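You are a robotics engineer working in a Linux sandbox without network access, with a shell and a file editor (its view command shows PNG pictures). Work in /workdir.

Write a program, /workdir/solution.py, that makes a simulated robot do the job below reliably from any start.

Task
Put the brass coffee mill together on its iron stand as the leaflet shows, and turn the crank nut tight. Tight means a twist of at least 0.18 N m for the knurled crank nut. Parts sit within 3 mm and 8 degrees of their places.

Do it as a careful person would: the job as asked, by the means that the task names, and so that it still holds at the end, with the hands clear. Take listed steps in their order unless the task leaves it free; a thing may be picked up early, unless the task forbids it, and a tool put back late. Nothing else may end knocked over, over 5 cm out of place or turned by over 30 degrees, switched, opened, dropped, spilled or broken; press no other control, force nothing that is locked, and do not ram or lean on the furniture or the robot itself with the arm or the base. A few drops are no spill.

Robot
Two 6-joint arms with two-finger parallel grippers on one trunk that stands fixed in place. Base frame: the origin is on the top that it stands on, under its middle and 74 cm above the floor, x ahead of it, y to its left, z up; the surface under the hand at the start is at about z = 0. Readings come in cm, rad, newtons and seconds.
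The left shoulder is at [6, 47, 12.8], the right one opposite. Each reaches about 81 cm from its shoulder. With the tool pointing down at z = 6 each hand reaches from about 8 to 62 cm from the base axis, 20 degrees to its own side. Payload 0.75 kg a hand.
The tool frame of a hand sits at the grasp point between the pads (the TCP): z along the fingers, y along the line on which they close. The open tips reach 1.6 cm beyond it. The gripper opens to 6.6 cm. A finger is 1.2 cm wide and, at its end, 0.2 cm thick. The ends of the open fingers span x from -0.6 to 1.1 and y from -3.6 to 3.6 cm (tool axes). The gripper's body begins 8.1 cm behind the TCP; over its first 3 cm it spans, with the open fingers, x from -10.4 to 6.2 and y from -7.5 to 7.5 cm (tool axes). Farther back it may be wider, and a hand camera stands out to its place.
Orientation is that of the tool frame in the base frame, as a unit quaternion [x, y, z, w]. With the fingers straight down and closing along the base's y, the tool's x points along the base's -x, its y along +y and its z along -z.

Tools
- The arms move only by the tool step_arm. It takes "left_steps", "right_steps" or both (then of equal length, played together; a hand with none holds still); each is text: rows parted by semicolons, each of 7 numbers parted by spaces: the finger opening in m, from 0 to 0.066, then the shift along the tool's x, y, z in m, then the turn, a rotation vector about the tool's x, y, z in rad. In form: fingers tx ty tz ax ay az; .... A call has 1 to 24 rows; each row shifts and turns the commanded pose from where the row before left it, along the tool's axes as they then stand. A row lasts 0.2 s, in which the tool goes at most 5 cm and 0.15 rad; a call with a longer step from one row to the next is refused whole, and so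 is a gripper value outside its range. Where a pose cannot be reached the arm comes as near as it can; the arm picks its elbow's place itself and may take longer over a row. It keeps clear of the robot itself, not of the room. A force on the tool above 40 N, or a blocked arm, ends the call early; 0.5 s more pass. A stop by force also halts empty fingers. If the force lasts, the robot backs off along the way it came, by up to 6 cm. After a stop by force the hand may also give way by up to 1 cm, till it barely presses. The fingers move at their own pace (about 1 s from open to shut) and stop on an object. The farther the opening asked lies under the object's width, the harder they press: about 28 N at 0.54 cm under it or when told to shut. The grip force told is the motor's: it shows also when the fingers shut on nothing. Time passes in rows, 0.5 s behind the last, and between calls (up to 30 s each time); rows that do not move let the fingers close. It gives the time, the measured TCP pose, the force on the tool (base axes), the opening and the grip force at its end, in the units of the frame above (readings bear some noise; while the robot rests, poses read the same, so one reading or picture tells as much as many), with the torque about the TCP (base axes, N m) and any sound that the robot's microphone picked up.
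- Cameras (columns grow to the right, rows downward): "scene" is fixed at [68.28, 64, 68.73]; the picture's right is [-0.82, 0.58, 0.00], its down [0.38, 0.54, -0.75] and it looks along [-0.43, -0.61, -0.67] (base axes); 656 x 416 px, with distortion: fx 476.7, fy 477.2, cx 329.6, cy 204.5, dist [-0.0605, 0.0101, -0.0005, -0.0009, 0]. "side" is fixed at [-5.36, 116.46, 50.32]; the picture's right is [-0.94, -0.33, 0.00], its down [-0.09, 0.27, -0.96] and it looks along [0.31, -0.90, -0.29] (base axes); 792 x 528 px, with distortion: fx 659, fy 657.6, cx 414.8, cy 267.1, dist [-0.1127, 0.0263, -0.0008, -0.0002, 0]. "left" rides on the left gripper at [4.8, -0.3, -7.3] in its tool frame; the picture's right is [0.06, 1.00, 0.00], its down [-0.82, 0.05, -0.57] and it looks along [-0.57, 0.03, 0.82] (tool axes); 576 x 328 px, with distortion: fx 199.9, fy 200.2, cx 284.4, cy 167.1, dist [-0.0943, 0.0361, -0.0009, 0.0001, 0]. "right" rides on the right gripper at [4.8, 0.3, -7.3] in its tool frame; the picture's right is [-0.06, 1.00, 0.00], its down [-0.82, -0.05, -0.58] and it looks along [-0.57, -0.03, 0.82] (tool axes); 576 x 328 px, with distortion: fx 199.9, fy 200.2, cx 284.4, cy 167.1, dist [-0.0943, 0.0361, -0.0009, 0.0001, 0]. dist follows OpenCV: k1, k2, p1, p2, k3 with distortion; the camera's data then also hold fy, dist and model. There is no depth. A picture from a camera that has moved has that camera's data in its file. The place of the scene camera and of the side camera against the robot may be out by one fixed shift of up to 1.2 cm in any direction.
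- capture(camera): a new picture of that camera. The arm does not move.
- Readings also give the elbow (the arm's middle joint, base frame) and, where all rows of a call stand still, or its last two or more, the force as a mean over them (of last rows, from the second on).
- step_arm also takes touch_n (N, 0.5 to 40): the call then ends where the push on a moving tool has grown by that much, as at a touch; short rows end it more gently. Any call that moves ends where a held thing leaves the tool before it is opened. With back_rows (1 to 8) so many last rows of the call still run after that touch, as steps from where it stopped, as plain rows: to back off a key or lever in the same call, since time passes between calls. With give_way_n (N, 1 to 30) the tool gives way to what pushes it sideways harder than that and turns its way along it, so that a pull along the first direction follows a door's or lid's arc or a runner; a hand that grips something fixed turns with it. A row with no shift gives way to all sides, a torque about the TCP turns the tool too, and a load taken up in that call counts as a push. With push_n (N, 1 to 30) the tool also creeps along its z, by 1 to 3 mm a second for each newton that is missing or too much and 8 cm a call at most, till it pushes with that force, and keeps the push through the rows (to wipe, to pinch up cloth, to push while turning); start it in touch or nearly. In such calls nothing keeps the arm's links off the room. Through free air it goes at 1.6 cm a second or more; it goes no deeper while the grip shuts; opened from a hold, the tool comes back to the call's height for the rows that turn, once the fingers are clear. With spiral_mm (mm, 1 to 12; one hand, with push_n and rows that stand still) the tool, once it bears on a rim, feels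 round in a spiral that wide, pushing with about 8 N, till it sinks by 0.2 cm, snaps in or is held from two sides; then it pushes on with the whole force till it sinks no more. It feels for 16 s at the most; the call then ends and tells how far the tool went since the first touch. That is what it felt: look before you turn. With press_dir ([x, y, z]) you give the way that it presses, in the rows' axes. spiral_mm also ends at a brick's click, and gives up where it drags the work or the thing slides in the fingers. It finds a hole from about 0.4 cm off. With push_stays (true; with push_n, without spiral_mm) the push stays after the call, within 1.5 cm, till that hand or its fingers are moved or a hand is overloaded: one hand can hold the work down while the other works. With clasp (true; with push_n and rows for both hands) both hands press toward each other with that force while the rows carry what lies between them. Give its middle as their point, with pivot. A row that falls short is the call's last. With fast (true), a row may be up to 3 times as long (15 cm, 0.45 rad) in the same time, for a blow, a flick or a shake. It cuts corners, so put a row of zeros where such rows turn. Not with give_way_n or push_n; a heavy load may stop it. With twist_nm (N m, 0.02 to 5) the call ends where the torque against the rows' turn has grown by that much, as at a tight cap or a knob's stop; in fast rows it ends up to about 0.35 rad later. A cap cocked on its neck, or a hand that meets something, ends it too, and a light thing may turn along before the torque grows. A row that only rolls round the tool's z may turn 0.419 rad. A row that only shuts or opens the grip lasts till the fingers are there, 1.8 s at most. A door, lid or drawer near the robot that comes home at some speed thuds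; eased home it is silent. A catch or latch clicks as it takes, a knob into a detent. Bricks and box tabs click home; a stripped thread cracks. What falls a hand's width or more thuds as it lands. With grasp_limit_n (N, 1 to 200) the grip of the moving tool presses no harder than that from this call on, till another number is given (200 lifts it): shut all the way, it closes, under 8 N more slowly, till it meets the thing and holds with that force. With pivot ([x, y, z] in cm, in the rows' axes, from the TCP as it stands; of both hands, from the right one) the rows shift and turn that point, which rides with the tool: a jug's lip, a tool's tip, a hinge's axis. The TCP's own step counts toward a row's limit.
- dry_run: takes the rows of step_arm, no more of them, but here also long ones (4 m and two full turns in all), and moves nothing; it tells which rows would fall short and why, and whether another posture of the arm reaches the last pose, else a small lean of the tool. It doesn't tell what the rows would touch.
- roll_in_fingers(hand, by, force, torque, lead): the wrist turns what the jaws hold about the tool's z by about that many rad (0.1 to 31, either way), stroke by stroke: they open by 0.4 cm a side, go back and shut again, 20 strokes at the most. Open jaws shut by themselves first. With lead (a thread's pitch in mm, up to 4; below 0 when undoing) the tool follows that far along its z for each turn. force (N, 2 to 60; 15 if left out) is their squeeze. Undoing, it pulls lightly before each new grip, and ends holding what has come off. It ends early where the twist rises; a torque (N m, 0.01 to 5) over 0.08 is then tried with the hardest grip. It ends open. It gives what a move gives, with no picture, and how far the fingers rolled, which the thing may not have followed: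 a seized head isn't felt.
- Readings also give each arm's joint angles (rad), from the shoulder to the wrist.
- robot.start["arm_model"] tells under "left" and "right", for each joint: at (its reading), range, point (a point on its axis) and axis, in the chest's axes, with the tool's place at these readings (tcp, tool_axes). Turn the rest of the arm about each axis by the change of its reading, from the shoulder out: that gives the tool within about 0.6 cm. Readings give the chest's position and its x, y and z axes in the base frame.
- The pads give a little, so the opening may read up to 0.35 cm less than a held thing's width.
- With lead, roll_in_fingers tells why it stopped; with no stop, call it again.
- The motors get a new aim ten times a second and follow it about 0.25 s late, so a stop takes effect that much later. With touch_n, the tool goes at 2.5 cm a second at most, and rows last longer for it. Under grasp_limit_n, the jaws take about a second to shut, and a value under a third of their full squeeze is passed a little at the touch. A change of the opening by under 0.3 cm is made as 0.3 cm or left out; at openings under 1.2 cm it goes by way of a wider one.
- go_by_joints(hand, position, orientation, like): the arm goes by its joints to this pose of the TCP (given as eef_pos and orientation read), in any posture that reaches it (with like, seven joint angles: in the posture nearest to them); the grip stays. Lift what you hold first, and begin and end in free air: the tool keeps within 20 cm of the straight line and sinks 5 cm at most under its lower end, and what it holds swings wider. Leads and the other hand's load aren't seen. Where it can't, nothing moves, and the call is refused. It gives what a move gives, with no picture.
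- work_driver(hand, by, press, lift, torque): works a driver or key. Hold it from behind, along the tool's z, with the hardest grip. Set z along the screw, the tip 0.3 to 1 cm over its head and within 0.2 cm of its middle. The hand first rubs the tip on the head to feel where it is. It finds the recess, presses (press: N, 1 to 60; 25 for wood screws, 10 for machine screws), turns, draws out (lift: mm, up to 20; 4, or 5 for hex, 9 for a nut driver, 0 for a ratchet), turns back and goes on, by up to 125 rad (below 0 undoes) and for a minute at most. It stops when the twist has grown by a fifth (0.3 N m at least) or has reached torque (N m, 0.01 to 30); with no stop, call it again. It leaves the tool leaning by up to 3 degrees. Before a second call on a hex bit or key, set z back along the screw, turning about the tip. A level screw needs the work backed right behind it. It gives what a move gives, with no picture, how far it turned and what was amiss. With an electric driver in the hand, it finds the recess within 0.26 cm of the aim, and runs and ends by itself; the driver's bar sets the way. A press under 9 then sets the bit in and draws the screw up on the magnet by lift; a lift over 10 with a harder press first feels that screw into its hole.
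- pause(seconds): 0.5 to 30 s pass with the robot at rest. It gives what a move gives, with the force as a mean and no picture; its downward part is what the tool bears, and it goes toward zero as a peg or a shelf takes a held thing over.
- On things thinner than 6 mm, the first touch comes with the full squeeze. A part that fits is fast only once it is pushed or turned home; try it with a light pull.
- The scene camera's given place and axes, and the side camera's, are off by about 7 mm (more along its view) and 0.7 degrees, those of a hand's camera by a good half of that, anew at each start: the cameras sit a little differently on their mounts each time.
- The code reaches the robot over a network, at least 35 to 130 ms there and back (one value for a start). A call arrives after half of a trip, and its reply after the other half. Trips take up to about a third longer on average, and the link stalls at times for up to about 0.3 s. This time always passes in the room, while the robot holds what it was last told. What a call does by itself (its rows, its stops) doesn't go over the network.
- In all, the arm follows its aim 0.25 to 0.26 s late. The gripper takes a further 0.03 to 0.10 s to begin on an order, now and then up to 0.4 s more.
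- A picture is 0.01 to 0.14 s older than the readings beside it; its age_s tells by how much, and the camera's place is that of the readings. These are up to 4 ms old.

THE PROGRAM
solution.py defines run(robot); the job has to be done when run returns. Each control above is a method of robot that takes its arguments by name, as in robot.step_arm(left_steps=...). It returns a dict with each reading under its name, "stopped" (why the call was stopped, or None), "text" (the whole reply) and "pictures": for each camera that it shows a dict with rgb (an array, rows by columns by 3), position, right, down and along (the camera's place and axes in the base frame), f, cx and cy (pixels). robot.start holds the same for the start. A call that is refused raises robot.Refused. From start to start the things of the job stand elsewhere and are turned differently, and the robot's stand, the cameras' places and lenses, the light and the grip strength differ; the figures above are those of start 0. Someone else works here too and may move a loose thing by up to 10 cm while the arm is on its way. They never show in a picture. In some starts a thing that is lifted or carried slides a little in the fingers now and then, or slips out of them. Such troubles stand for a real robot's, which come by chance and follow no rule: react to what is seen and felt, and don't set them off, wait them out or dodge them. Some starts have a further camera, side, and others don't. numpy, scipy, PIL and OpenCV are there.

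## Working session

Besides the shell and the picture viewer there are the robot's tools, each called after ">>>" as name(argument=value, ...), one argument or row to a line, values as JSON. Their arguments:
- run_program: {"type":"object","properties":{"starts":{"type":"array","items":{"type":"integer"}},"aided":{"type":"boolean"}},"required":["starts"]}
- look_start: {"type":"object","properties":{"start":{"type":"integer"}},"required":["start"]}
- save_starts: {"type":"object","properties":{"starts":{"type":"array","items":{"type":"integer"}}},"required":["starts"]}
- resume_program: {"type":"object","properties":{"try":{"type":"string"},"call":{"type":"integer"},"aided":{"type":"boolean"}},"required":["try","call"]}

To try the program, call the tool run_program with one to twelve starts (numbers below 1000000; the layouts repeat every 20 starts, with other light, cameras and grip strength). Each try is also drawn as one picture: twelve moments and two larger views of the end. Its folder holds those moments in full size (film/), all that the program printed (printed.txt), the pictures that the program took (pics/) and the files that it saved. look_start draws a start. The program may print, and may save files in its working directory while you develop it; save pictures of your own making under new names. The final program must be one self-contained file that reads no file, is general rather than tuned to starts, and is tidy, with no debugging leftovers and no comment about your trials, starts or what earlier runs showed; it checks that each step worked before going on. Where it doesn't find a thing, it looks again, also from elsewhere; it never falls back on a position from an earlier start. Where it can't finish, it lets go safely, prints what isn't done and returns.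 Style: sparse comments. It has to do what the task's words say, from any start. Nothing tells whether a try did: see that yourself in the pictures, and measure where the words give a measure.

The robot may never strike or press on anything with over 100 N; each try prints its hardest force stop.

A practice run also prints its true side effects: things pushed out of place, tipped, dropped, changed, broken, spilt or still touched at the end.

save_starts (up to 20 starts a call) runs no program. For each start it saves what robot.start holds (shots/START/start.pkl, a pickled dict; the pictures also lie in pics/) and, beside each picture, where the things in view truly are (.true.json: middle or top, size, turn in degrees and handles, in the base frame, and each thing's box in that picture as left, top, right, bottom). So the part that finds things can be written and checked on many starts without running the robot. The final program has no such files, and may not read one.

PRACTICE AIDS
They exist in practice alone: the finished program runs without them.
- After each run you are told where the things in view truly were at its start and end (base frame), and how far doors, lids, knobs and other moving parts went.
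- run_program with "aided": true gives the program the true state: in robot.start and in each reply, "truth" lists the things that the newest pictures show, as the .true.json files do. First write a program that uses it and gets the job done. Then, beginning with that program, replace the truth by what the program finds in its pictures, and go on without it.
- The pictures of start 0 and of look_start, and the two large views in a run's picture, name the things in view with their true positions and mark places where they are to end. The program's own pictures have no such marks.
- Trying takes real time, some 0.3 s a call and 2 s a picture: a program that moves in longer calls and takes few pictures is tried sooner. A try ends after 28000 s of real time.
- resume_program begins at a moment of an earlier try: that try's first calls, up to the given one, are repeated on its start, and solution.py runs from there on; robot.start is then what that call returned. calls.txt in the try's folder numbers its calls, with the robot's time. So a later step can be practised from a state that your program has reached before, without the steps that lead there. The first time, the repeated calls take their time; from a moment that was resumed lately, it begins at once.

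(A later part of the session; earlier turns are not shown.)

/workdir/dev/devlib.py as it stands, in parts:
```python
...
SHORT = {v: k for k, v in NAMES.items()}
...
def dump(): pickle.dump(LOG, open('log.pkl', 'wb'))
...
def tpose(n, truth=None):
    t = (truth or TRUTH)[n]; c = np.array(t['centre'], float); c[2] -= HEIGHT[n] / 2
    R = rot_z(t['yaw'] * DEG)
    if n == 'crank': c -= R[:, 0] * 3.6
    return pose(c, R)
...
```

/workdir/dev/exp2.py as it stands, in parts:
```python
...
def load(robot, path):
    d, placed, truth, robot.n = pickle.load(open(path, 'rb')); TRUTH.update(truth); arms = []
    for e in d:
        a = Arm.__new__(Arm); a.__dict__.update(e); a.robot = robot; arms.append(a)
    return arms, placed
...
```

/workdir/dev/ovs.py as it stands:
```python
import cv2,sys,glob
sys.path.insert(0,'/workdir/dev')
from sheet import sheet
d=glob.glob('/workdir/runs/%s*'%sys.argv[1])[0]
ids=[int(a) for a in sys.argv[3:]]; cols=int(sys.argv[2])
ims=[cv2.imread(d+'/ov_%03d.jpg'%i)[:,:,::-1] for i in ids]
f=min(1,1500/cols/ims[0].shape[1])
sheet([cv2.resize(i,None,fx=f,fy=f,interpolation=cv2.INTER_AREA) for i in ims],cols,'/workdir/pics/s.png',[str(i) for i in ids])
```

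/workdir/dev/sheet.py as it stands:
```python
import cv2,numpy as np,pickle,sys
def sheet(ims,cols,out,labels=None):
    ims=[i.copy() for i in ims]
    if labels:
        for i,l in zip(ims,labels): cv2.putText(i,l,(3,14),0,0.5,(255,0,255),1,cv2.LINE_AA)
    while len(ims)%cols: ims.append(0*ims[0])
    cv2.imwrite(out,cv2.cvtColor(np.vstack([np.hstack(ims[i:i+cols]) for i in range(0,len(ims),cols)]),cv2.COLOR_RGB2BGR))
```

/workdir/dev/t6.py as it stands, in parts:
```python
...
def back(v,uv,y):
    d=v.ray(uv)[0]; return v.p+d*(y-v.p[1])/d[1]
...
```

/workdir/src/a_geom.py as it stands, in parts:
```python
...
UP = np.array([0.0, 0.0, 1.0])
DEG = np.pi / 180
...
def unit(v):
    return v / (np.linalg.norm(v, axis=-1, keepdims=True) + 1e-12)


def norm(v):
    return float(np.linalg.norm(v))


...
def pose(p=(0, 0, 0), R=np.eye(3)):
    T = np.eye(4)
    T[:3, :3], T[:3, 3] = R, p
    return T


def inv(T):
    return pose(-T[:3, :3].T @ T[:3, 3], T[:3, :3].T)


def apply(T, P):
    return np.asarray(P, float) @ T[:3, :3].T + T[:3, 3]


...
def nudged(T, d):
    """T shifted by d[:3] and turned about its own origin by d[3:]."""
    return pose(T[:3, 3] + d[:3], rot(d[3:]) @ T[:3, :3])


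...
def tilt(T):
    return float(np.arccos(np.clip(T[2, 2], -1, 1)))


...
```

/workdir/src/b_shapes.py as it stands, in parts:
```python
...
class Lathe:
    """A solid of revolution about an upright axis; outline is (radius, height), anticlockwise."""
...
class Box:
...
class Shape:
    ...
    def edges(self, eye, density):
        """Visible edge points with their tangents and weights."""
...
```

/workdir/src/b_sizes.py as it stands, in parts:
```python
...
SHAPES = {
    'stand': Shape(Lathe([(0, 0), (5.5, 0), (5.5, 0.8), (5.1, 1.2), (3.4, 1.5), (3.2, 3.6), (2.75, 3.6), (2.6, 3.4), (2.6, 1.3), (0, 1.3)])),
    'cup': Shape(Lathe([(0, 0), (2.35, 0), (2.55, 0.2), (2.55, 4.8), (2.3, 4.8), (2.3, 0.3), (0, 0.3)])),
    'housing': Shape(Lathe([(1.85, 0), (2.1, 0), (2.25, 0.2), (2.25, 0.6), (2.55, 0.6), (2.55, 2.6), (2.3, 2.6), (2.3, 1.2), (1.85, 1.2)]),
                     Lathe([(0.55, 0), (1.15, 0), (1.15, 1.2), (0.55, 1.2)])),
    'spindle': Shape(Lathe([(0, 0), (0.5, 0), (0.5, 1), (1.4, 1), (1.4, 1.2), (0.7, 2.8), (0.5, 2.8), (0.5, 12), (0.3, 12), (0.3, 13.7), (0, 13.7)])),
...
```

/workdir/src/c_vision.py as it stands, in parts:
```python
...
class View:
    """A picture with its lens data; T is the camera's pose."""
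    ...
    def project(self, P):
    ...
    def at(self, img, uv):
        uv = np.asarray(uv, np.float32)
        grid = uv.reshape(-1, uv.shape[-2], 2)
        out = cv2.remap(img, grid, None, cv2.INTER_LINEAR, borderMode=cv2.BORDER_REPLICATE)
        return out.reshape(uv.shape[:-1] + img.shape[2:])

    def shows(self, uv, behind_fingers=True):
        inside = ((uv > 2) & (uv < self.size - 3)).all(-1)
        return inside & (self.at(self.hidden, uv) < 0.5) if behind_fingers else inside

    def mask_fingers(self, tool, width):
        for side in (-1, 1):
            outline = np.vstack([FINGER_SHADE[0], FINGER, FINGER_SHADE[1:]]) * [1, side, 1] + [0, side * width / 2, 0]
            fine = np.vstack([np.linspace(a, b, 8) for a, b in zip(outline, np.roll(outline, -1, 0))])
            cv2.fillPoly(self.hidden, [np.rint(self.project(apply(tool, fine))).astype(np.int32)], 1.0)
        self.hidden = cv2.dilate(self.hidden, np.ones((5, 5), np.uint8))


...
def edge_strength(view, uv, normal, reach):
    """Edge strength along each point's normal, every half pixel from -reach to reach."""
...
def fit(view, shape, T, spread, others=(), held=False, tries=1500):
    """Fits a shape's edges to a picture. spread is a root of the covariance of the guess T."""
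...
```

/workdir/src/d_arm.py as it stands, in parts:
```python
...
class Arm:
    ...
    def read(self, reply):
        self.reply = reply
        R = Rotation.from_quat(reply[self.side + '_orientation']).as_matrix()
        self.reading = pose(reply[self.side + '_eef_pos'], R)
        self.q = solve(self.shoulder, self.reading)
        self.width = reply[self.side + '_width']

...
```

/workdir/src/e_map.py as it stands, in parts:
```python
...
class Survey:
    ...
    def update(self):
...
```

View /workdir/runs/011_start3/film.png

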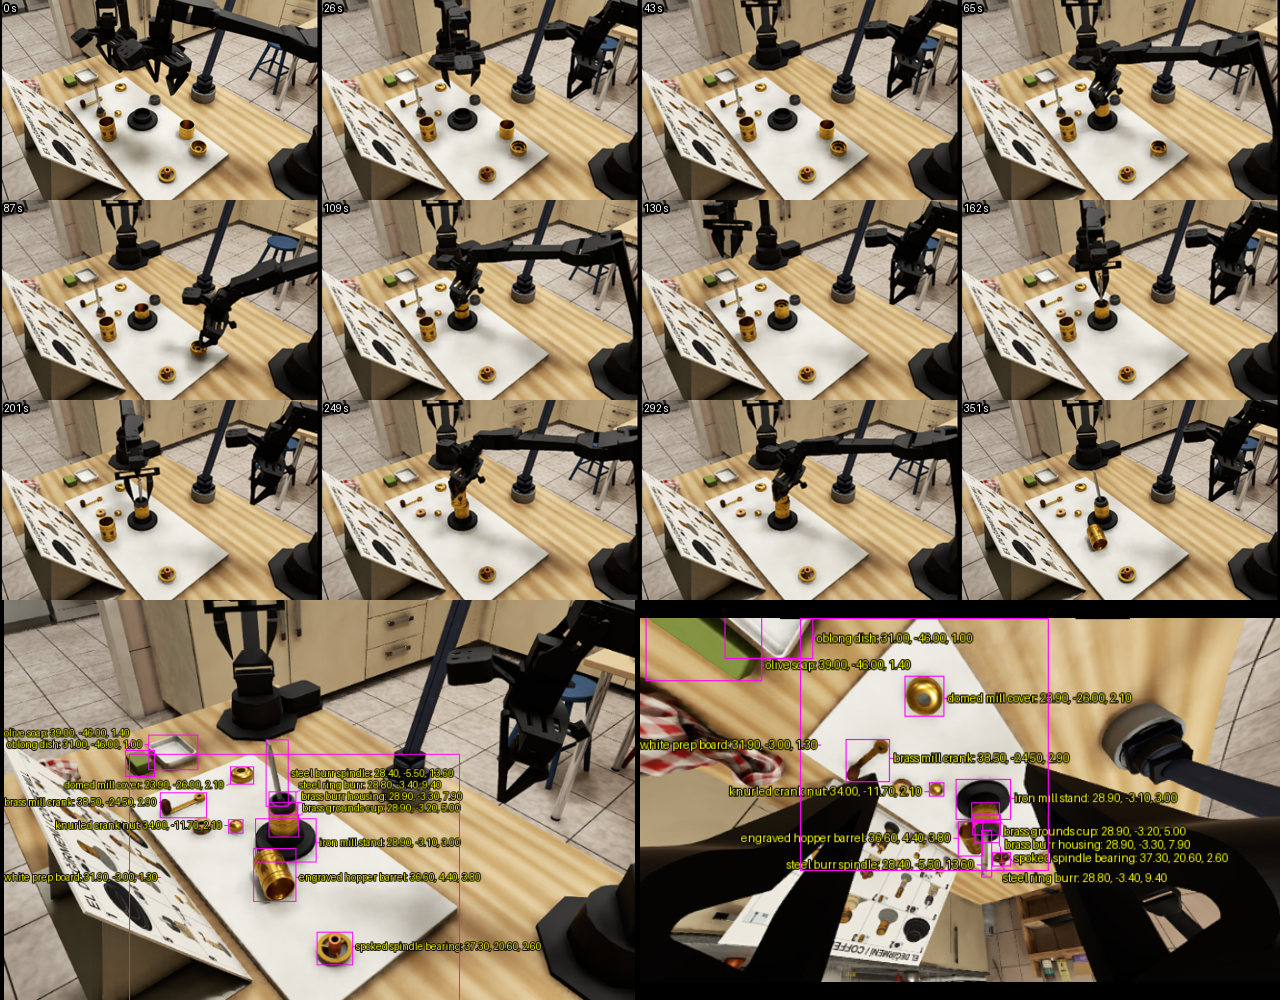

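```bash
cd /workdir && cat > dev/env.py <<'E'
import sys, glob, pickle, os
os.environ['OMP_NUM_THREADS']='1'
for f in sorted(glob.glob('/workdir/src/*.py'))+['/workdir/dev/devlib.py']: exec(compile(open(f).read(), f, 'exec'))
sys.path.insert(0,'/workdir/dev')
from sheet import sheet
def rundir(k): return glob.glob('/workdir/runs/%s*'%k)[0]
def loadlog(k): return pickle.load(open(rundir(k)+'/log.pkl','rb'))
E
python3 - <<'E'
exec(open('dev/env.py').read())
L=loadlog('011')
for i,e in enumerate(L[:62]):
    s=e['cam']
    if s=='left' and (i<7 or i>48): print(i+1,e['tag'],np.array(e['read'][s+'_eef_pos']),np.array(e['read'][s+'_joint angles']), e['T'][:3,3] if 'T' in e else '')
E
python3 dev/ovs.py 011 3 1 2 3 4 5 6
```

```text
1 calib stand [29.05 -2.81 18.1 ] [ 1.14  0.88  0.    0.33 -0.    1.94 -0.  ] [26.58  1.32 25.62]
2 calib stand [27.35  1.58 11.64] [ 1.14  0.32  0.    1.55 -0.03  0.95  0.  ] [24.    6.56 18.69]
3 calib cup [20.86 13.53 16.62] [ 1.15  0.09  0.    1.67  0.02  1.45 -0.01] [19.17 16.76 25.38]
4 calib cup [20.34 16.6  13.16] [ 1.15 -0.24  0.    2.21 -0.04  0.79  0.  ] [16.6  22.25 19.31]
5 calib housing [23.3  20.56 17.61] [ 0.97 -0.09  0.    1.85  0.03  1.44 -0.01] [21.02 24.01 25.94]
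6 calib housing [22.08 24.12 13.09] [ 0.97 -0.44  0.    2.38 -0.03  0.82 -0.02] [17.4  29.23 18.98]
53 pre barrel [43.4  -1.57 10.36] [ 0.92  0.69  0.    0.99 -0.03  1.06  0.03] [37.69  2.4  17.11]
54 pre barrel [42.78 -3.37  7.86] [ 0.95  0.76  0.    0.96 -0.04  1.03  0.06] [37.07  0.57 14.65]
55 held barrel [42.85 -2.92  6.62] [ 0.94  0.75  0.    1.   -0.04  0.99  0.05] [37.2   0.98 13.43]
56 held barrel [42.81 -3.02  9.75] [ 0.95  0.75  0.    0.9  -0.03  1.11  0.05] [37.14  0.9  16.67]
57 hover barrel [29.68 -1.37 25.58] [ 1.13  0.43  0.    0.92 -0.04  1.45  0.03] [24.86  3.77 32.27]
58 hover barrel [30.79 -2.51 16.17] [ 1.12  0.42  0.    1.26 -0.04  1.06  0.02] [26.01  2.69 22.54]
59 hover barrel [29.72 -1.89 16.24] [ 1.13  0.37  0.    1.35 -0.04  0.99  0.03] [24.93  3.48 22.35]
60 hover barrel [31.88 -0.42 15.42] [ 1.07  0.39  0.    1.33  0.01  1.04 -0.  ] [27.21  4.62 21.89]
61 hover barrel [29.84 -1.68 15.91] [ 1.13  0.42  0.    1.26 -0.03  1.12  0.02] [25.25  3.31 22.62]
62 hover barrel [29.85 -1.52 15.2 ] [ 1.12  0.41  0.    1.29 -0.02  1.09  0.03] [25.28  3.45 21.9 ]
```

View /workdir/pics/s.png

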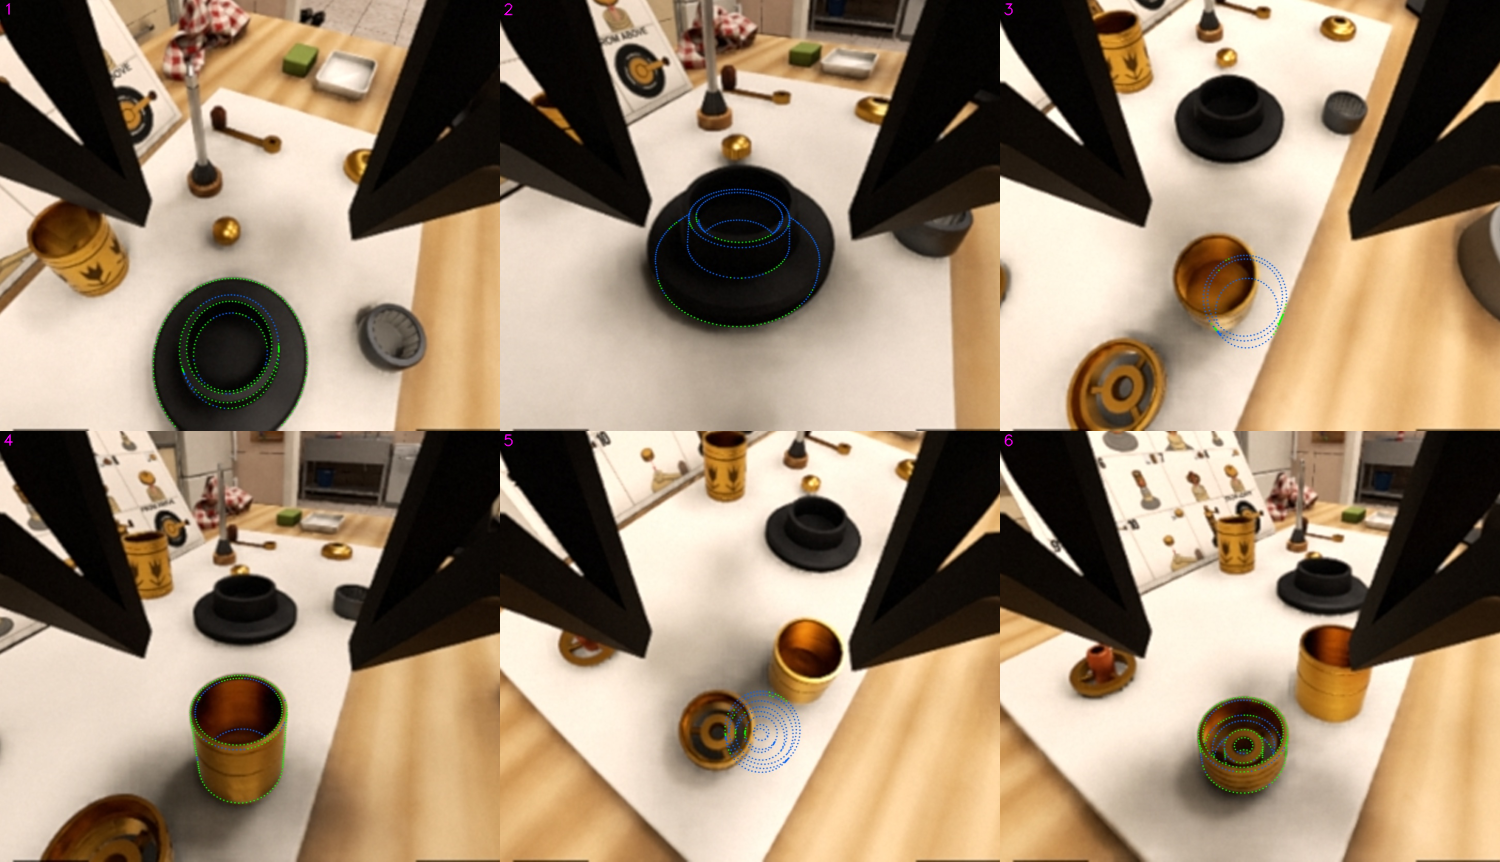

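```bash
cd /workdir && python3 - <<'E'
exec(open('dev/env.py').read())
L=loadlog('005')
print([(i,e['tag']) for i,e in enumerate(L)])
print(L[5].keys())
E
```

```text
[(0, 'brass grounds cup 0 14'), (1, 'brass grounds cup 0 3'), (2, 'brass grounds cup -22 3.0'), (3, 'brass grounds cup 25 3.5'), (4, 'brass grounds cup 45 4'), (5, 'brass burr housing 0 14'), (6, 'brass burr housing 0 3'), (7, 'brass burr housing -22 3.0'), (8, 'brass burr housing 25 3.5'), (9, 'brass burr housing 45 4'), (10, 'spoked spindle bearing 0 14'), (11, 'spoked spindle bearing 0 3'), (12, 'spoked spindle bearing -22 3.0'), (13, 'spoked spindle bearing 25 3.5'), (14, 'spoked spindle bearing 45 4'), (15, 'engraved hopper barrel 0 14'), (16, 'engraved hopper barrel 0 3'), (17, 'engraved hopper barrel -22 3.0'), (18, 'engraved hopper barrel 25 3.5'), (19, 'engraved hopper barrel 45 4'), (20, 'knurled crank nut 0 14'), (21, 'knurled crank nut 0 3'), (22, 'knurled crank nut -22 3.0'), (23, 'knurled crank nut 25 3.5'), (24, 'knurled crank nut 45 4'), (25, 'steel burr spindle 0 14'), (26, 'steel burr spindle 0 3'), (27, 'steel burr spindle -22 3.0'), (28, 'steel burr spindle 25 3.5'), (29, 'steel burr spindle 45 4'), (30, 'steel ring burr 0 14'), (31, 'steel ring burr 0 3'), (32, 'steel ring burr -22 3.0'), (33, 'steel ring burr 25 3.5'), (34, 'steel ring burr 45 4'), (35, 'iron mill stand 0 14'), (36, 'iron mill stand 0 3'), (37, 'iron mill stand -22 3.0'), (38, 'iron mill stand 25 3.5'), (39, 'iron mill stand 45 4'), (40, 'brass mill crank 0 14'), (41, 'brass mill crank 0 3'), (42, 'brass mill crank -22 3.0'), (43, 'brass mill crank 25 3.5'), (44, 'brass mill crank 45 4'), (45, 'domed mill cover 0 14'), (46, 'domed mill cover 0 3'), (47, 'domed mill cover -22 3.0'), (48, 'domed mill cover 25 3.5'), (49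, 'domed mill cover 45 4')]
dict_keys(['tag', 'side', 'cam', 'pic', 'truth', 'p', 'R', 'cp', 'cR', 'q', 'w', 'F'])
```

```bash
cd /workdir && python3 - <<'E'
exec(open('dev/env.py').read())
L=loadlog('005')
ims=[];lab=[]
for i in [6,7,8,9,11,12,13,14,46,47,48,49,21,22,23,24,41,42,43,44]:
    e=L[i]; v=View(e['pic']); nm=' '.join(e['tag'].split()[:-2]); t=[t for t in e['truth'] if t['name']==nm][0] if isinstance(e['truth'],list) else e['truth'][nm]
    c=np.array(t['centre']); uv=v.project(c); d=norm(c-v.T[:3,3]); r=int(200*(max(t['size'])/2+1.6)/d)
    im=cv2.getRectSubPix(e['pic']['rgb'],(2*r,2*r),tuple(map(float,uv)))[::-1,::-1]
    im=(255*(im/255.)**0.7).astype(np.uint8)
    ims.append(cv2.resize(im,(370,370),interpolation=cv2.INTER_CUBIC)); lab.append(str(i))
sheet(ims,4,'pics/s.png',lab)
E
```

```text
(no output)
```

View /workdir/pics/s.png

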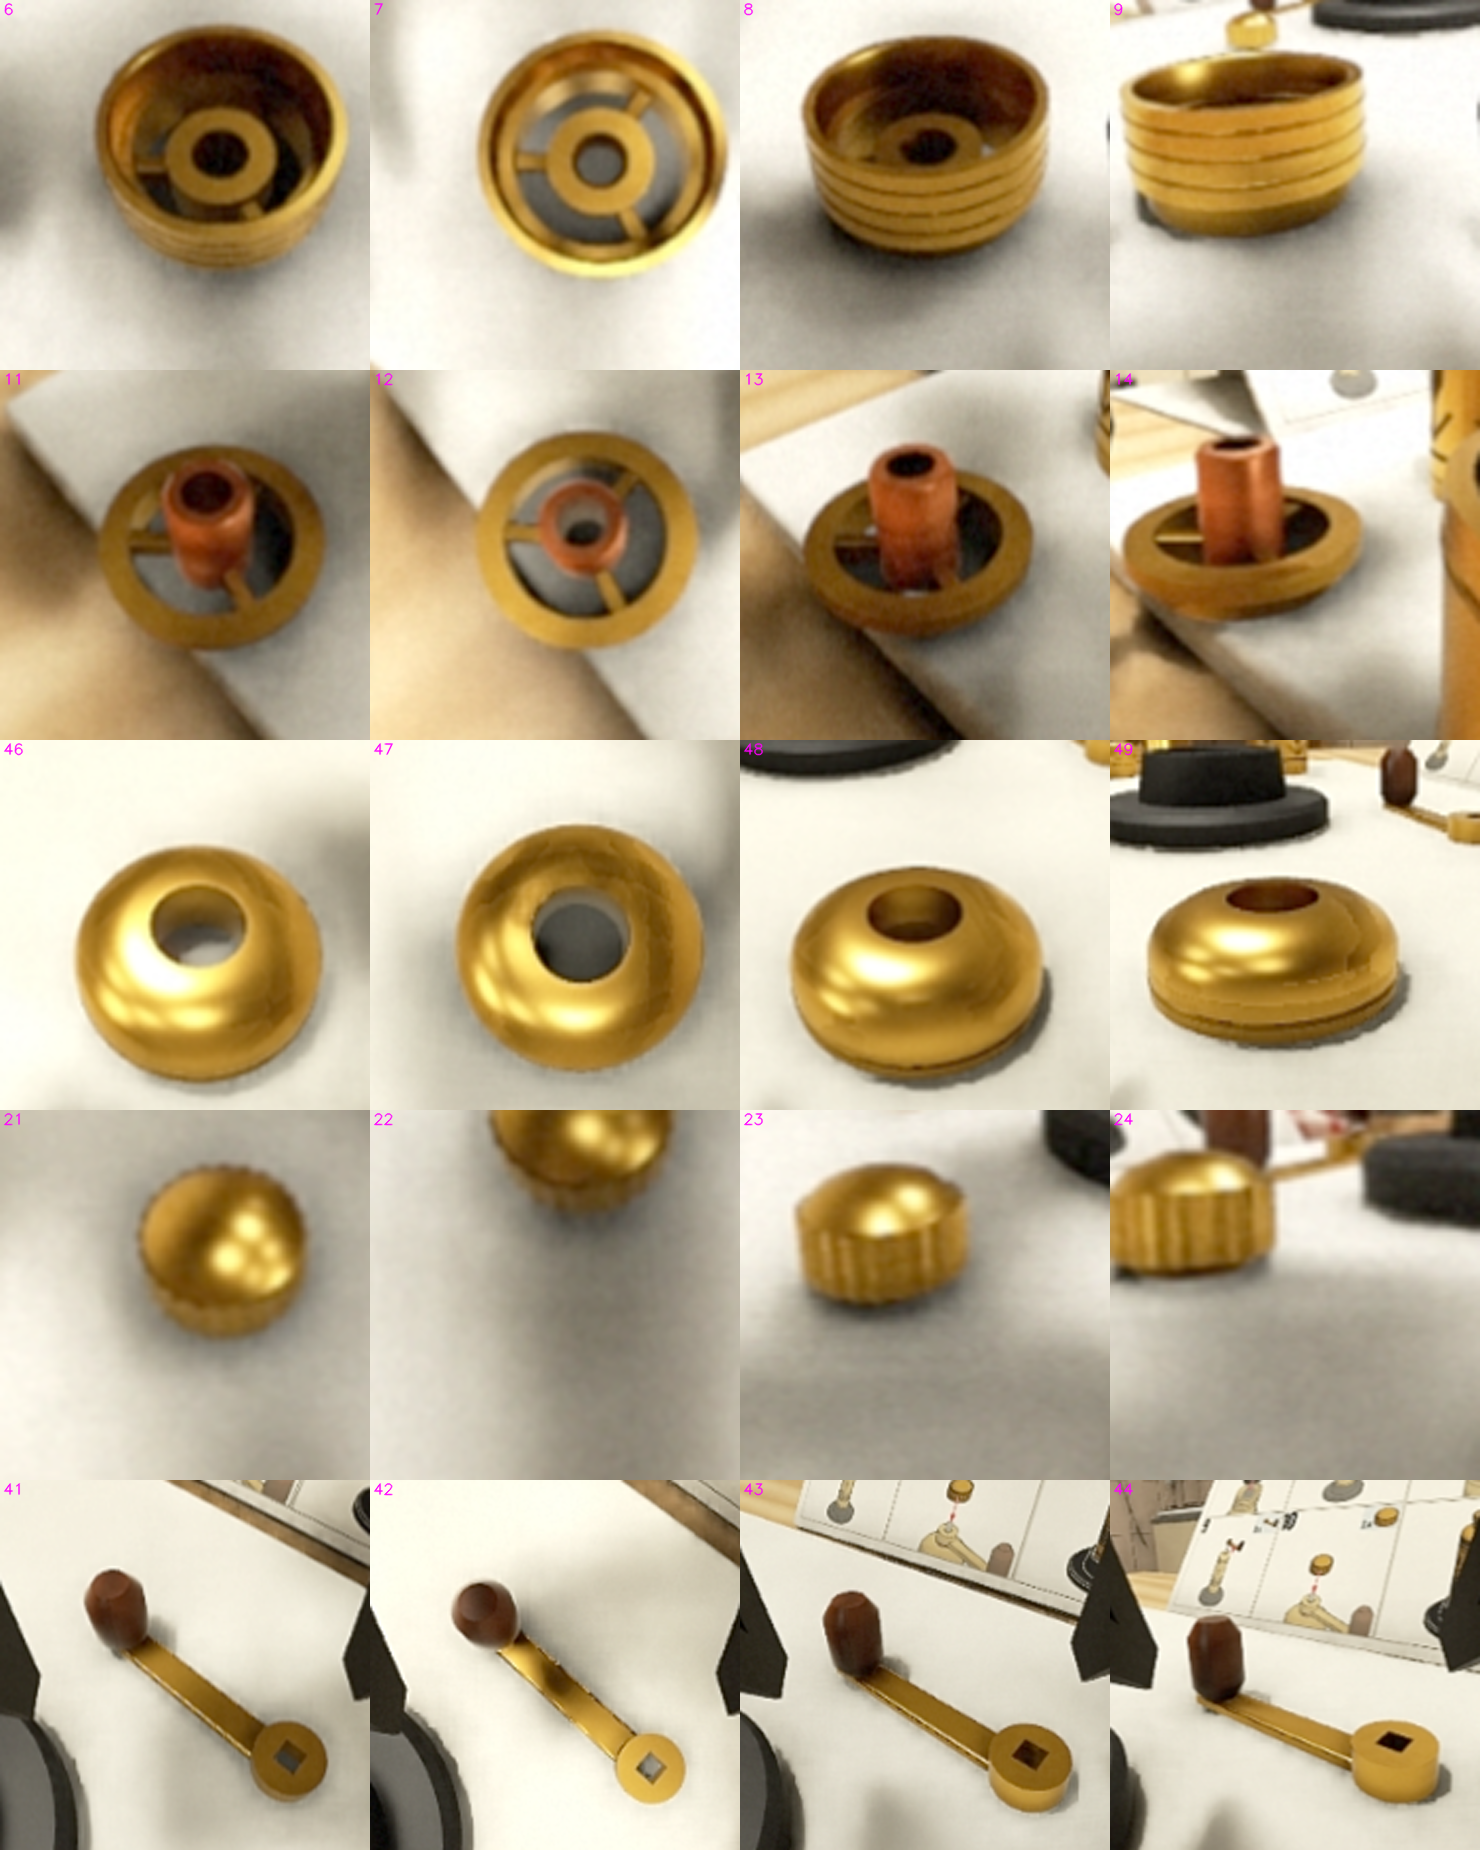

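```bash
cd /workdir && cat > dev/items.py <<'E'
exec(open('/workdir/dev/env.py').read())
items=[]
L=loadlog('005')
for i,e in enumerate(L):
    v=View(e['pic']); nm=SHORT[' '.join(e['tag'].split()[:-2])]
    tr={SHORT[t['name']]:t for t in (e['truth'] if isinstance(e['truth'],list) else e['truth'].values()) if t['name'] in SHORT}
    tool=pose(e['p'],e['R']); v.mask_fingers(tool,e['w'])
    T=tpose(nm,tr); g=np.arange(-3,3.1,1.0)
    f=max((fit(v,SHAPES[nm],pose((x,y,0))@T,[.5,.5,.6,.05,.05,.05 if nm=='crank' else 1e-3],tries=600) for x in g for y in g),key=lambda f:f.score*(f.seen>25))
    f=max([f]+[fit(v,SHAPES[nm],f.T,[.3,.3,.5,.04,.04,.05 if nm=='crank' else 1e-3]) for _ in range(4)],key=lambda f:f.score)
    print(i,nm,f.T[:3,3]-T[:3,3],'%.1f %.2f'%(tilt(f.T)/DEG,f.score))
    if f.score>0.45: items.append(dict(src=('005',i),name=nm,view=v,T=f.T,held=False))
L=loadlog('011')
for i,e in enumerate(L[:57]):
    if not e.get('fits'): continue
    v=View(e['pic']); v.T=e['T']; kind,nm=e['tag'].split()
    f=fit(v,SHAPES[nm],e['fits'][0],[.05,.05,.05,.01,.01,1e-3],held=True)
    if f.score>0.5: items.append(dict(src=('011',i),name=nm,view=v,T=f.T,held=True)); print(i,e['tag'],'%.2f'%f.score)
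for it in items: it['view'].img=it['view'].img.astype(np.uint8); it['view'].hidden=it['view'].hidden.astype(np.uint8); it['view']=it['view'].__dict__
pickle.dump(items,open('/workdir/dev/items.pkl','wb'))
E
time python3 dev/items.py | tr '\n' ';'
```

```text
0 cup [-0.23 -1.84  0.14] 5.1 0.65;1 cup [-0.12 -1.17  0.38] 5.1 0.67;2 cup [ 0.14 -1.31 -1.01] 2.6 0.71;3 cup [ 0.07 -0.55  0.76] 5.9 0.68;4 cup [0.35 0.4  1.01] 5.5 0.67;5 housing [-0.45 -1.78  0.37] 6.1 0.63;6 housing [-0.29 -1.03  0.47] 5.2 0.62;7 housing [-0.43 -1.16  0.11] 3.9 0.66;8 housing [ 0.31 -0.66  0.74] 6.3 0.64;9 housing [0.85 0.45 1.05] 5.9 0.63;10 bearing [ 0.08 -1.3   0.53] 3.8 0.67;11 bearing [ 0.14 -0.87  0.4 ] 5.4 0.68;12 bearing [ 0.04 -0.91  0.13] 3.8 0.71;13 bearing [ 0.46 -0.19  0.76] 6.3 0.68;14 bearing [0.75 0.78 1.01] 6.0 0.66;15 barrel [-0.17 -1.89  0.21] 4.7 0.69;16 barrel [-0.1  -1.31  0.38] 4.9 0.77;17 barrel [ 0.74 -1.42  0.83] 4.4 0.84;18 barrel [ 0.04 -0.78  0.8 ] 5.9 0.75;19 barrel [0.4  0.01 1.05] 6.7 0.79;20 nut [-0.18 -1.42  0.36] 1.0 0.82;21 nut [-0.02 -1.07  0.37] 6.8 0.82;22 nut [ 1.05 -2.05  1.93] 7.4 0.78;23 nut [ 0.87 -0.06  0.96] 6.1 0.72;24 nut [ 2.92 -0.49  1.08] 4.6 0.78;25 spindle [ 0.04 -1.26 -0.42] 1.6 0.76;26 spindle [-0.23 -0.99 -0.02] 2.1 0.75;27 spindle [-0.05 -0.98  0.49] 2.5 0.74;28 spindle [-0.68 -0.82  0.14] 2.0 0.71;29 spindle [-1.38 -0.82 -0.5 ] 4.8 0.72;30 ring [ 0.4  -1.11  0.13] 2.4 0.81;31 ring [ 0.06 -0.84  0.59] 1.9 0.83;32 ring [ 0.34 -0.64  0.81] 2.0 0.84;33 ring [-0.28 -0.91  0.18] 1.7 0.83;34 ring [-0.63 -0.81 -0.23] 1.7 0.77;35 stand [ 0.14 -1.24  0.63] 1.9 0.83;36 stand [-0.1  -0.91  0.85] 1.4 0.71;37 stand [ 0.14 -0.7   1.26] 2.3 0.76;38 stand [-0.45 -0.85  0.18] 0.8 0.69;39 stand [-0.8  -0.69 -0.26] 1.2 0.62;40 crank [-0.26 -1.34  0.78] 4.9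 0.82;41 crank [-0.47 -0.87  1.26] 7.6 0.73;42 crank [-0.51 -1.02  0.49] 10.2 0.69;43 crank [-0.91 -0.87  0.66] 4.7 0.74;44 crank [-1.1  -0.62  0.02] 2.8 0.74;45 cover [ 0.03 -1.41  0.78] 1.3 0.84;46 cover [-0.02 -1.01  1.03] 1.0 0.77;47 cover [ 0.32 -0.7   1.41] 3.2 0.77;48 cover [-0.49 -0.96  0.51] 1.6 0.78;49 cover [-0.65 -0.6   0.27] 4.2 0.74;0 calib stand 0.72;3 calib cup 0.74;5 calib housing 0.64;6 calib stand 0.80;7 calib stand 0.73;8 calib ring 0.77;9 calib ring 0.77;10 calib cover 0.82;11 calib cover 0.75;12 pre cup 0.75;13 pre cup 0.76;14 held cup 0.66;15 held cup 0.70;16 hover cup 0.68;17 hover cup 0.67;18 hover cup 0.56;21 pre housing 0.61;22 pre housing 0.59;23 held housing 0.54;24 held housing 0.57;25 hover housing 0.54;26 hover housing 0.55;27 hover housing 0.55;28 hover housing 0.56;31 pre spindle 0.67;32 pre spindle 0.68;33 held spindle 0.74;34 held spindle 0.71;35 hover spindle 0.74;36 hover spindle 0.71;37 hover spindle 0.71;38 hover spindle 0.71;39 hover spindle 0.62;42 pre ring 0.77;43 pre ring 0.74;44 held ring 0.64;45 held ring 0.68;46 hover ring 0.65;47 hover ring 0.62;48 hover ring 0.63;49 hover ring 0.55;53 pre barrel 0.74;54 held barrel 0.68;55 held barrel 0.68;56 hover barrel 0.70;
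real	0m49.573s
user	0m47.748s
sys	0m1.263s
```

```bash
cd /workdir && cat > dev/ba.py <<'E'
exec(open('/workdir/dev/env.py').read())
class P(dict):
    __getattr__ = dict.__getitem__
DEF = dict(
 stand=(P(R=5.5,h1=.8,r2=5.1,h2=1.2,r3=3.3,r4=3.15,H=3.6,r5=2.8,r6=2.6,h6=3.3,fl=1.4), lambda p:[Lathe([(0,0),(p.R,0),(p.R,p.h1),(p.r2,p.h2),(p.r3,p.h2+p.get('dh',0)),(p.r4,p.H),(p.r5,p.H),(p.r6,p.h6),(p.r6,p.fl),(0,p.fl)])], dict(R=.02,H=.02,fl=.02)),
 cup=(P(R=2.55,H=4.8,r=2.3,c=.2,fl=.3), lambda p:[Lathe([(0,0),(p.R-p.c,0),(p.R,p.c),(p.R,p.H),(p.r,p.H),(p.r,p.fl),(0,p.fl)])], dict(R=.02,H=.02)),
 housing=(P(R=2.55,H=2.6,r=2.3,s=2.25,s0=2.1,sh=.8,l=1.6,li=1.85,lh=1.0,hr=1.15,hh=1.2,b=.5), lambda p:[Lathe([(p.li,0),(p.s0,0),(p.s,.3),(p.s,p.sh),(p.R,p.sh),(p.R,p.H),(p.r,p.H),(p.r,p.l),(p.li,p.lh)]),Lathe([(p.b,0),(p.hr,0),(p.hr,p.hh),(p.b,p.hh)])], dict(R=.02,H=.02)),
 spindle=(P(R=1.4,h1=1.0,h2=1.2,r3=.7,h3=2.8,r=.47,hs=12,rt=.3,H=13.7), lambda p:[Lathe([(0,0),(.45,0),(.45,p.h1),(p.R,p.h1),(p.R,p.h2),(p.r3,p.h3),(p.r,p.h3),(p.r,p.hs),(p.rt,p.hs),(p.rt,p.H),(0,p.H)])], dict(R=.02,H=.02,h1=.03)),
 ring=(P(R=2.2,H=2.4,c0=.15,h0=.15,c1=.15,h1=.15,r0=1.5,r1=1.75), lambda p:[Lathe([(p.r0,0),(p.R-p.c0,0),(p.R,p.h0),(p.R,p.H-p.h1),(p.R-p.c1,p.H),(p.r1,p.H)])], dict(R=.02,H=.02)),
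 barrel=(P(R=2.55,H=7,r=2.3), lambda p:[Lathe([(p.r,0),(p.R,0),(p.R,p.H),(p.r,p.H)])], dict(R=.02,H=.02)),
 bearing=(P(R=2.55,H=2.8,li=1.85,s0=2.1,s=2.25,sh=.6,t=1.0,hr=.9,c=.15,ch=.2,b=.52), lambda p:[Lathe([(p.li,0),(p.s0,0),(p.s,.3),(p.s,p.sh),(p.R,p.sh),(p.R,p.t),(p.li,p.t)]),Lathe([(p.b,0),(p.hr,0),(p.hr,p.H-p.ch),(p.hr-p.c,p.H),(p.b,p.H)])], dict(R=.02,H=.02)),
 cover=(P(R=2.55,H=1.7,b=1.0,h1=.5,r2=2.3,r3=1.8,low=.8), lambda p:[Lathe([(p.b+.3,0),(p.R,0),(p.R,p.h1),(p.r2,1.0),(p.r3,1.4),(p.b,p.H),(p.b,p.low)])], dict(R=.02,H=.02)),
 nut=(P(R=1.3,H=1.8,h1=1.1,r2=.9,r3=.45), lambda p:[Lathe([(0,0),(p.R,0),(p.R,p.h1),(p.r2,1.55),(p.r3,1.75),(0,p.H)])], dict(R=.02,H=.02)),
 crank=(P(R=1.05,h=.9,w=.55,t=.35,z=0.,e=7.9,K=7.4,k=.85,k0=.6,h1=.8,h2=2.7,k3=.5,H=3.3,b=.35), lambda p:[Lathe([(0,0),(p.R,0),(p.R,p.h),(0,p.h)]),Box((.9,-p.w,p.z),(p.e,p.w,p.t)),Lathe([(0,p.t),(p.k0,p.t),(p.k,p.h1),(p.k,p.h2),(p.k3,p.H),(0,p.H)],(p.K,0,0)),Box((-p.b,-p.b,p.h-.01),(p.b,p.b,p.h+.01))], dict(R=.02,H=.02,K=.03)),
)
def dP(solids, moved, Pts):
    best=np.full(len(Pts),1e9); out=np.zeros((len(moved),len(Pts),3))
    for k,s in enumerate(solids):
        if isinstance(s,Lathe):
            q=Pts-s.at; r=np.hypot(q[:,0],q[:,1]); rz=np.c_[r,q[:,2]]; rad=np.c_[q[:,:2]/(r[:,None]+1e-9),0*r]
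            f=np.clip(((rz[:,None]-s.a)*s.e).sum(2)/((s.e**2).sum(1)+1e-12),0,1); d=np.linalg.norm(rz[:,None]-s.a-f[...,None]*s.e,axis=2)
            i=d.argmin(1); f=f[np.arange(len(i)),i][:,None]; d=d.min(1); m=d<best; best[m]=d[m]
            for j,ms in enumerate(moved):
                da=ms[k].a-s.a; v=da[i]*(1-f)+np.roll(da,-1,0)[i]*f
                out[j,m]=(rad*v[:,:1]+UP*v[:,1:]+ms[k].at-s.at)[m]
        else:
            f=(Pts-s.low)/(s.high-s.low); d=np.linalg.norm(Pts-np.clip(Pts,s.low,s.high),axis=1); m=d<best; best[m]=d[m]
            for j,ms in enumerate(moved): out[j,m]=((ms[k].low-s.low)*(1-f)+(ms[k].high-s.high)*f)[m]
    return out
def getview(d):
    v=View.__new__(View); v.__dict__.update(d); v.img=v.img.astype(np.float32); v.hidden=v.hidden.astype(np.float32); return v
def ba(name, items, iters=14):
    p0,make,tight=DEF[name]; p=P(p0); keys=list(p); n=len(keys)
    sd=np.array([tight.get(k,.25) for k in keys]+[1.0]); bias=0.
    for it_ in range(iters):
        solids=make(p); shape=Shape(*solids); moved=[make(P(p,**{k:p[k]+1e-3})) for k in keys]
        H=np.diag(sd**-2.); g=np.r_[[p0[k]-p[k] for k in keys],-bias]/sd**2; back=[]; sc=[]
        width=max(.45,1.6*.8**it_); reach=4
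        for it in items:
            v,T=it['v'],it['T']; eye=v.T[:3,3]
            Pl,tan,w=shape.edges(apply(inv(T),eye),v.f[0]/2); Pw=apply(T,Pl); uv=v.project(Pw); ok=v.shows(uv,not it['held'])
            Pl,Pw,tan,w,uv=Pl[ok],Pw[ok],tan[ok]@T[:3,:3].T,w[ok],uv[ok]
            nrm=unit(v.project(Pw+.01*tan)-uv)[:,::-1]*[1,-1]
            J3=np.stack([((v.project(Pw+.01*e)-uv)*nrm).sum(1)*100 for e in np.eye(3)],1); Jp=np.c_[J3,np.cross(Pw-T[:3,3],J3)]
            Js=np.einsum('kni,ni->nk',dP(solids,moved,Pl)@T[:3,:3].T*1e3,J3)
            a_,b_=v.at(v.img,uv+2*nrm).mean(1),v.at(v.img,uv-2*nrm).mean(1)
            jb=-(a_-b_)/(a_+b_+20); Js=np.c_[Js,jb]
            st,cl=edge_strength(v,uv,nrm,reach); lk=cl/(cl+15); a,b,c=st[:,:-2],st[:,1:-1],st[:,2:]; pk=(b>a)&(b>=c)
            pl=(np.arange(1,b.shape[1]+1)+pk*.5*(a-c)/np.minimum(a-2*b+c,-1e-6))/2-reach-(jb*bias)[:,None]
            pr=pk*lk[:,1:-1]**2*np.exp(-.5*(pl/width)**2); tot=pr.sum(1)+1e-9; ww=w*tot/(tot+.08); res=(pr*pl).sum(1)/tot
            sc.append(ww.sum()/w.sum()); it['uv'],it['w']=uv,ww/w; ww=ww/4; it['rms']=np.sqrt((ww*res**2).sum()/ww.sum())
            A=(Jp*ww[:,None]).T@Jp+np.diag([1,1,1,50,50,50]); B=(Jp*ww[:,None]).T@Js; ga=Jp.T@(ww*res); Ai=np.linalg.inv(A)
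            H+=(Js*ww[:,None]).T@Js-B.T@Ai@B; g+=Js.T@(ww*res)-B.T@Ai@ga; back.append((Ai,B,ga))
        C=np.linalg.inv(H); d=C@g
        for k,x in zip(keys,d): p[k]+=x
        bias+=d[-1]
        for it,(Ai,B,ga) in zip(items,back): it['T']=nudged(it['T'],Ai@(ga-B@d))
    print(name,len(items),'score %.2f rms %.2f bias %.2f(%.2f)'%(np.mean(sc),np.mean([i['rms'] for i in items]),bias,C[-1,-1]**.5),' '.join('%s=%.2f(%.2f)'%(k,p[k],C[i,i]**.5) for i,k in enumerate(keys)))
    return p
def crop(it,size=370):
    uv=it['uv']; c=(uv.min(0)+uv.max(0))/2; r=np.ptp(uv,axis=0).max()/2+6; s=size/(2*r)
    M=np.array([[s,0,size/2-s*c[0]],[0,s,size/2-s*c[1]]]); im=cv2.warpAffine((255*(it['v'].img/255)**.6).astype(np.uint8),M,(size,size),flags=cv2.INTER_CUBIC)
    for q,w in zip((uv-c)*s+size/2,it['w']): cv2.circle(im,tuple(int(x*16) for x in q),13,(0,255,0) if w>.5 else (0,100,255),-1,cv2.LINE_AA,4)
    return np.ascontiguousarray(im[::-1,::-1])
if __name__=='__main__':
    items=pickle.load(open('/workdir/dev/items.pkl','rb')); ims=[]
    for it in items: it['v']=getview(it['view'])
    for name in sys.argv[1:] or DEF:
        its=[it for it in items if it['name']==name and it['src'] not in (('005',22),('005',24))]
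        ba(name,its)
        ims+=[crop(it) for it in its[1:5]] if len(its)>4 else [crop(it) for it in (its*2)[:4]]
    sheet(ims,4,'/workdir/pics/s.png')
E
python3 dev/ba.py stand cup housing spindle ring
```

```text
stand 8 score 0.79 rms 0.22 bias 0.28(0.19) R=5.50(0.02) h1=1.10(0.03) r2=5.21(0.05) h2=1.39(0.03) r3=3.52(0.02) r4=3.22(0.01) H=3.60(0.02) r5=2.79(0.01) r6=2.65(0.02) h6=3.03(0.18) fl=1.39(0.02)
cup 13 score 0.69 rms 0.27 bias 1.02(0.15) R=2.55(0.02) H=4.80(0.02) r=2.35(0.02) c=0.11(0.05) fl=0.34(0.05)
housing 14 score 0.72 rms 0.28 bias 0.75(0.12) R=2.54(0.02) H=2.61(0.02) r=2.30(0.02) s=2.26(0.03) s0=2.09(0.03) sh=0.81(0.02) l=1.60(0.25) li=1.95(0.02) lh=1.03(0.25) hr=1.19(0.01) hh=1.23(0.02) b=0.64(0.01)
spindle 14 score 0.71 rms 0.30 bias 0.37(0.12) R=1.40(0.01) h1=0.99(0.03) h2=1.26(0.07) r3=0.69(0.01) h3=3.09(0.05) r=0.51(0.00) hs=11.97(0.05) rt=0.29(0.01) H=13.70(0.02)
ring 15 score 0.75 rms 0.23 bias 0.67(0.15) R=2.21(0.02) H=2.39(0.02) c0=0.07(0.02) h0=0.10(0.03) c1=0.11(0.01) h1=0.18(0.03) r0=1.49(0.02) r1=1.71(0.01)
```

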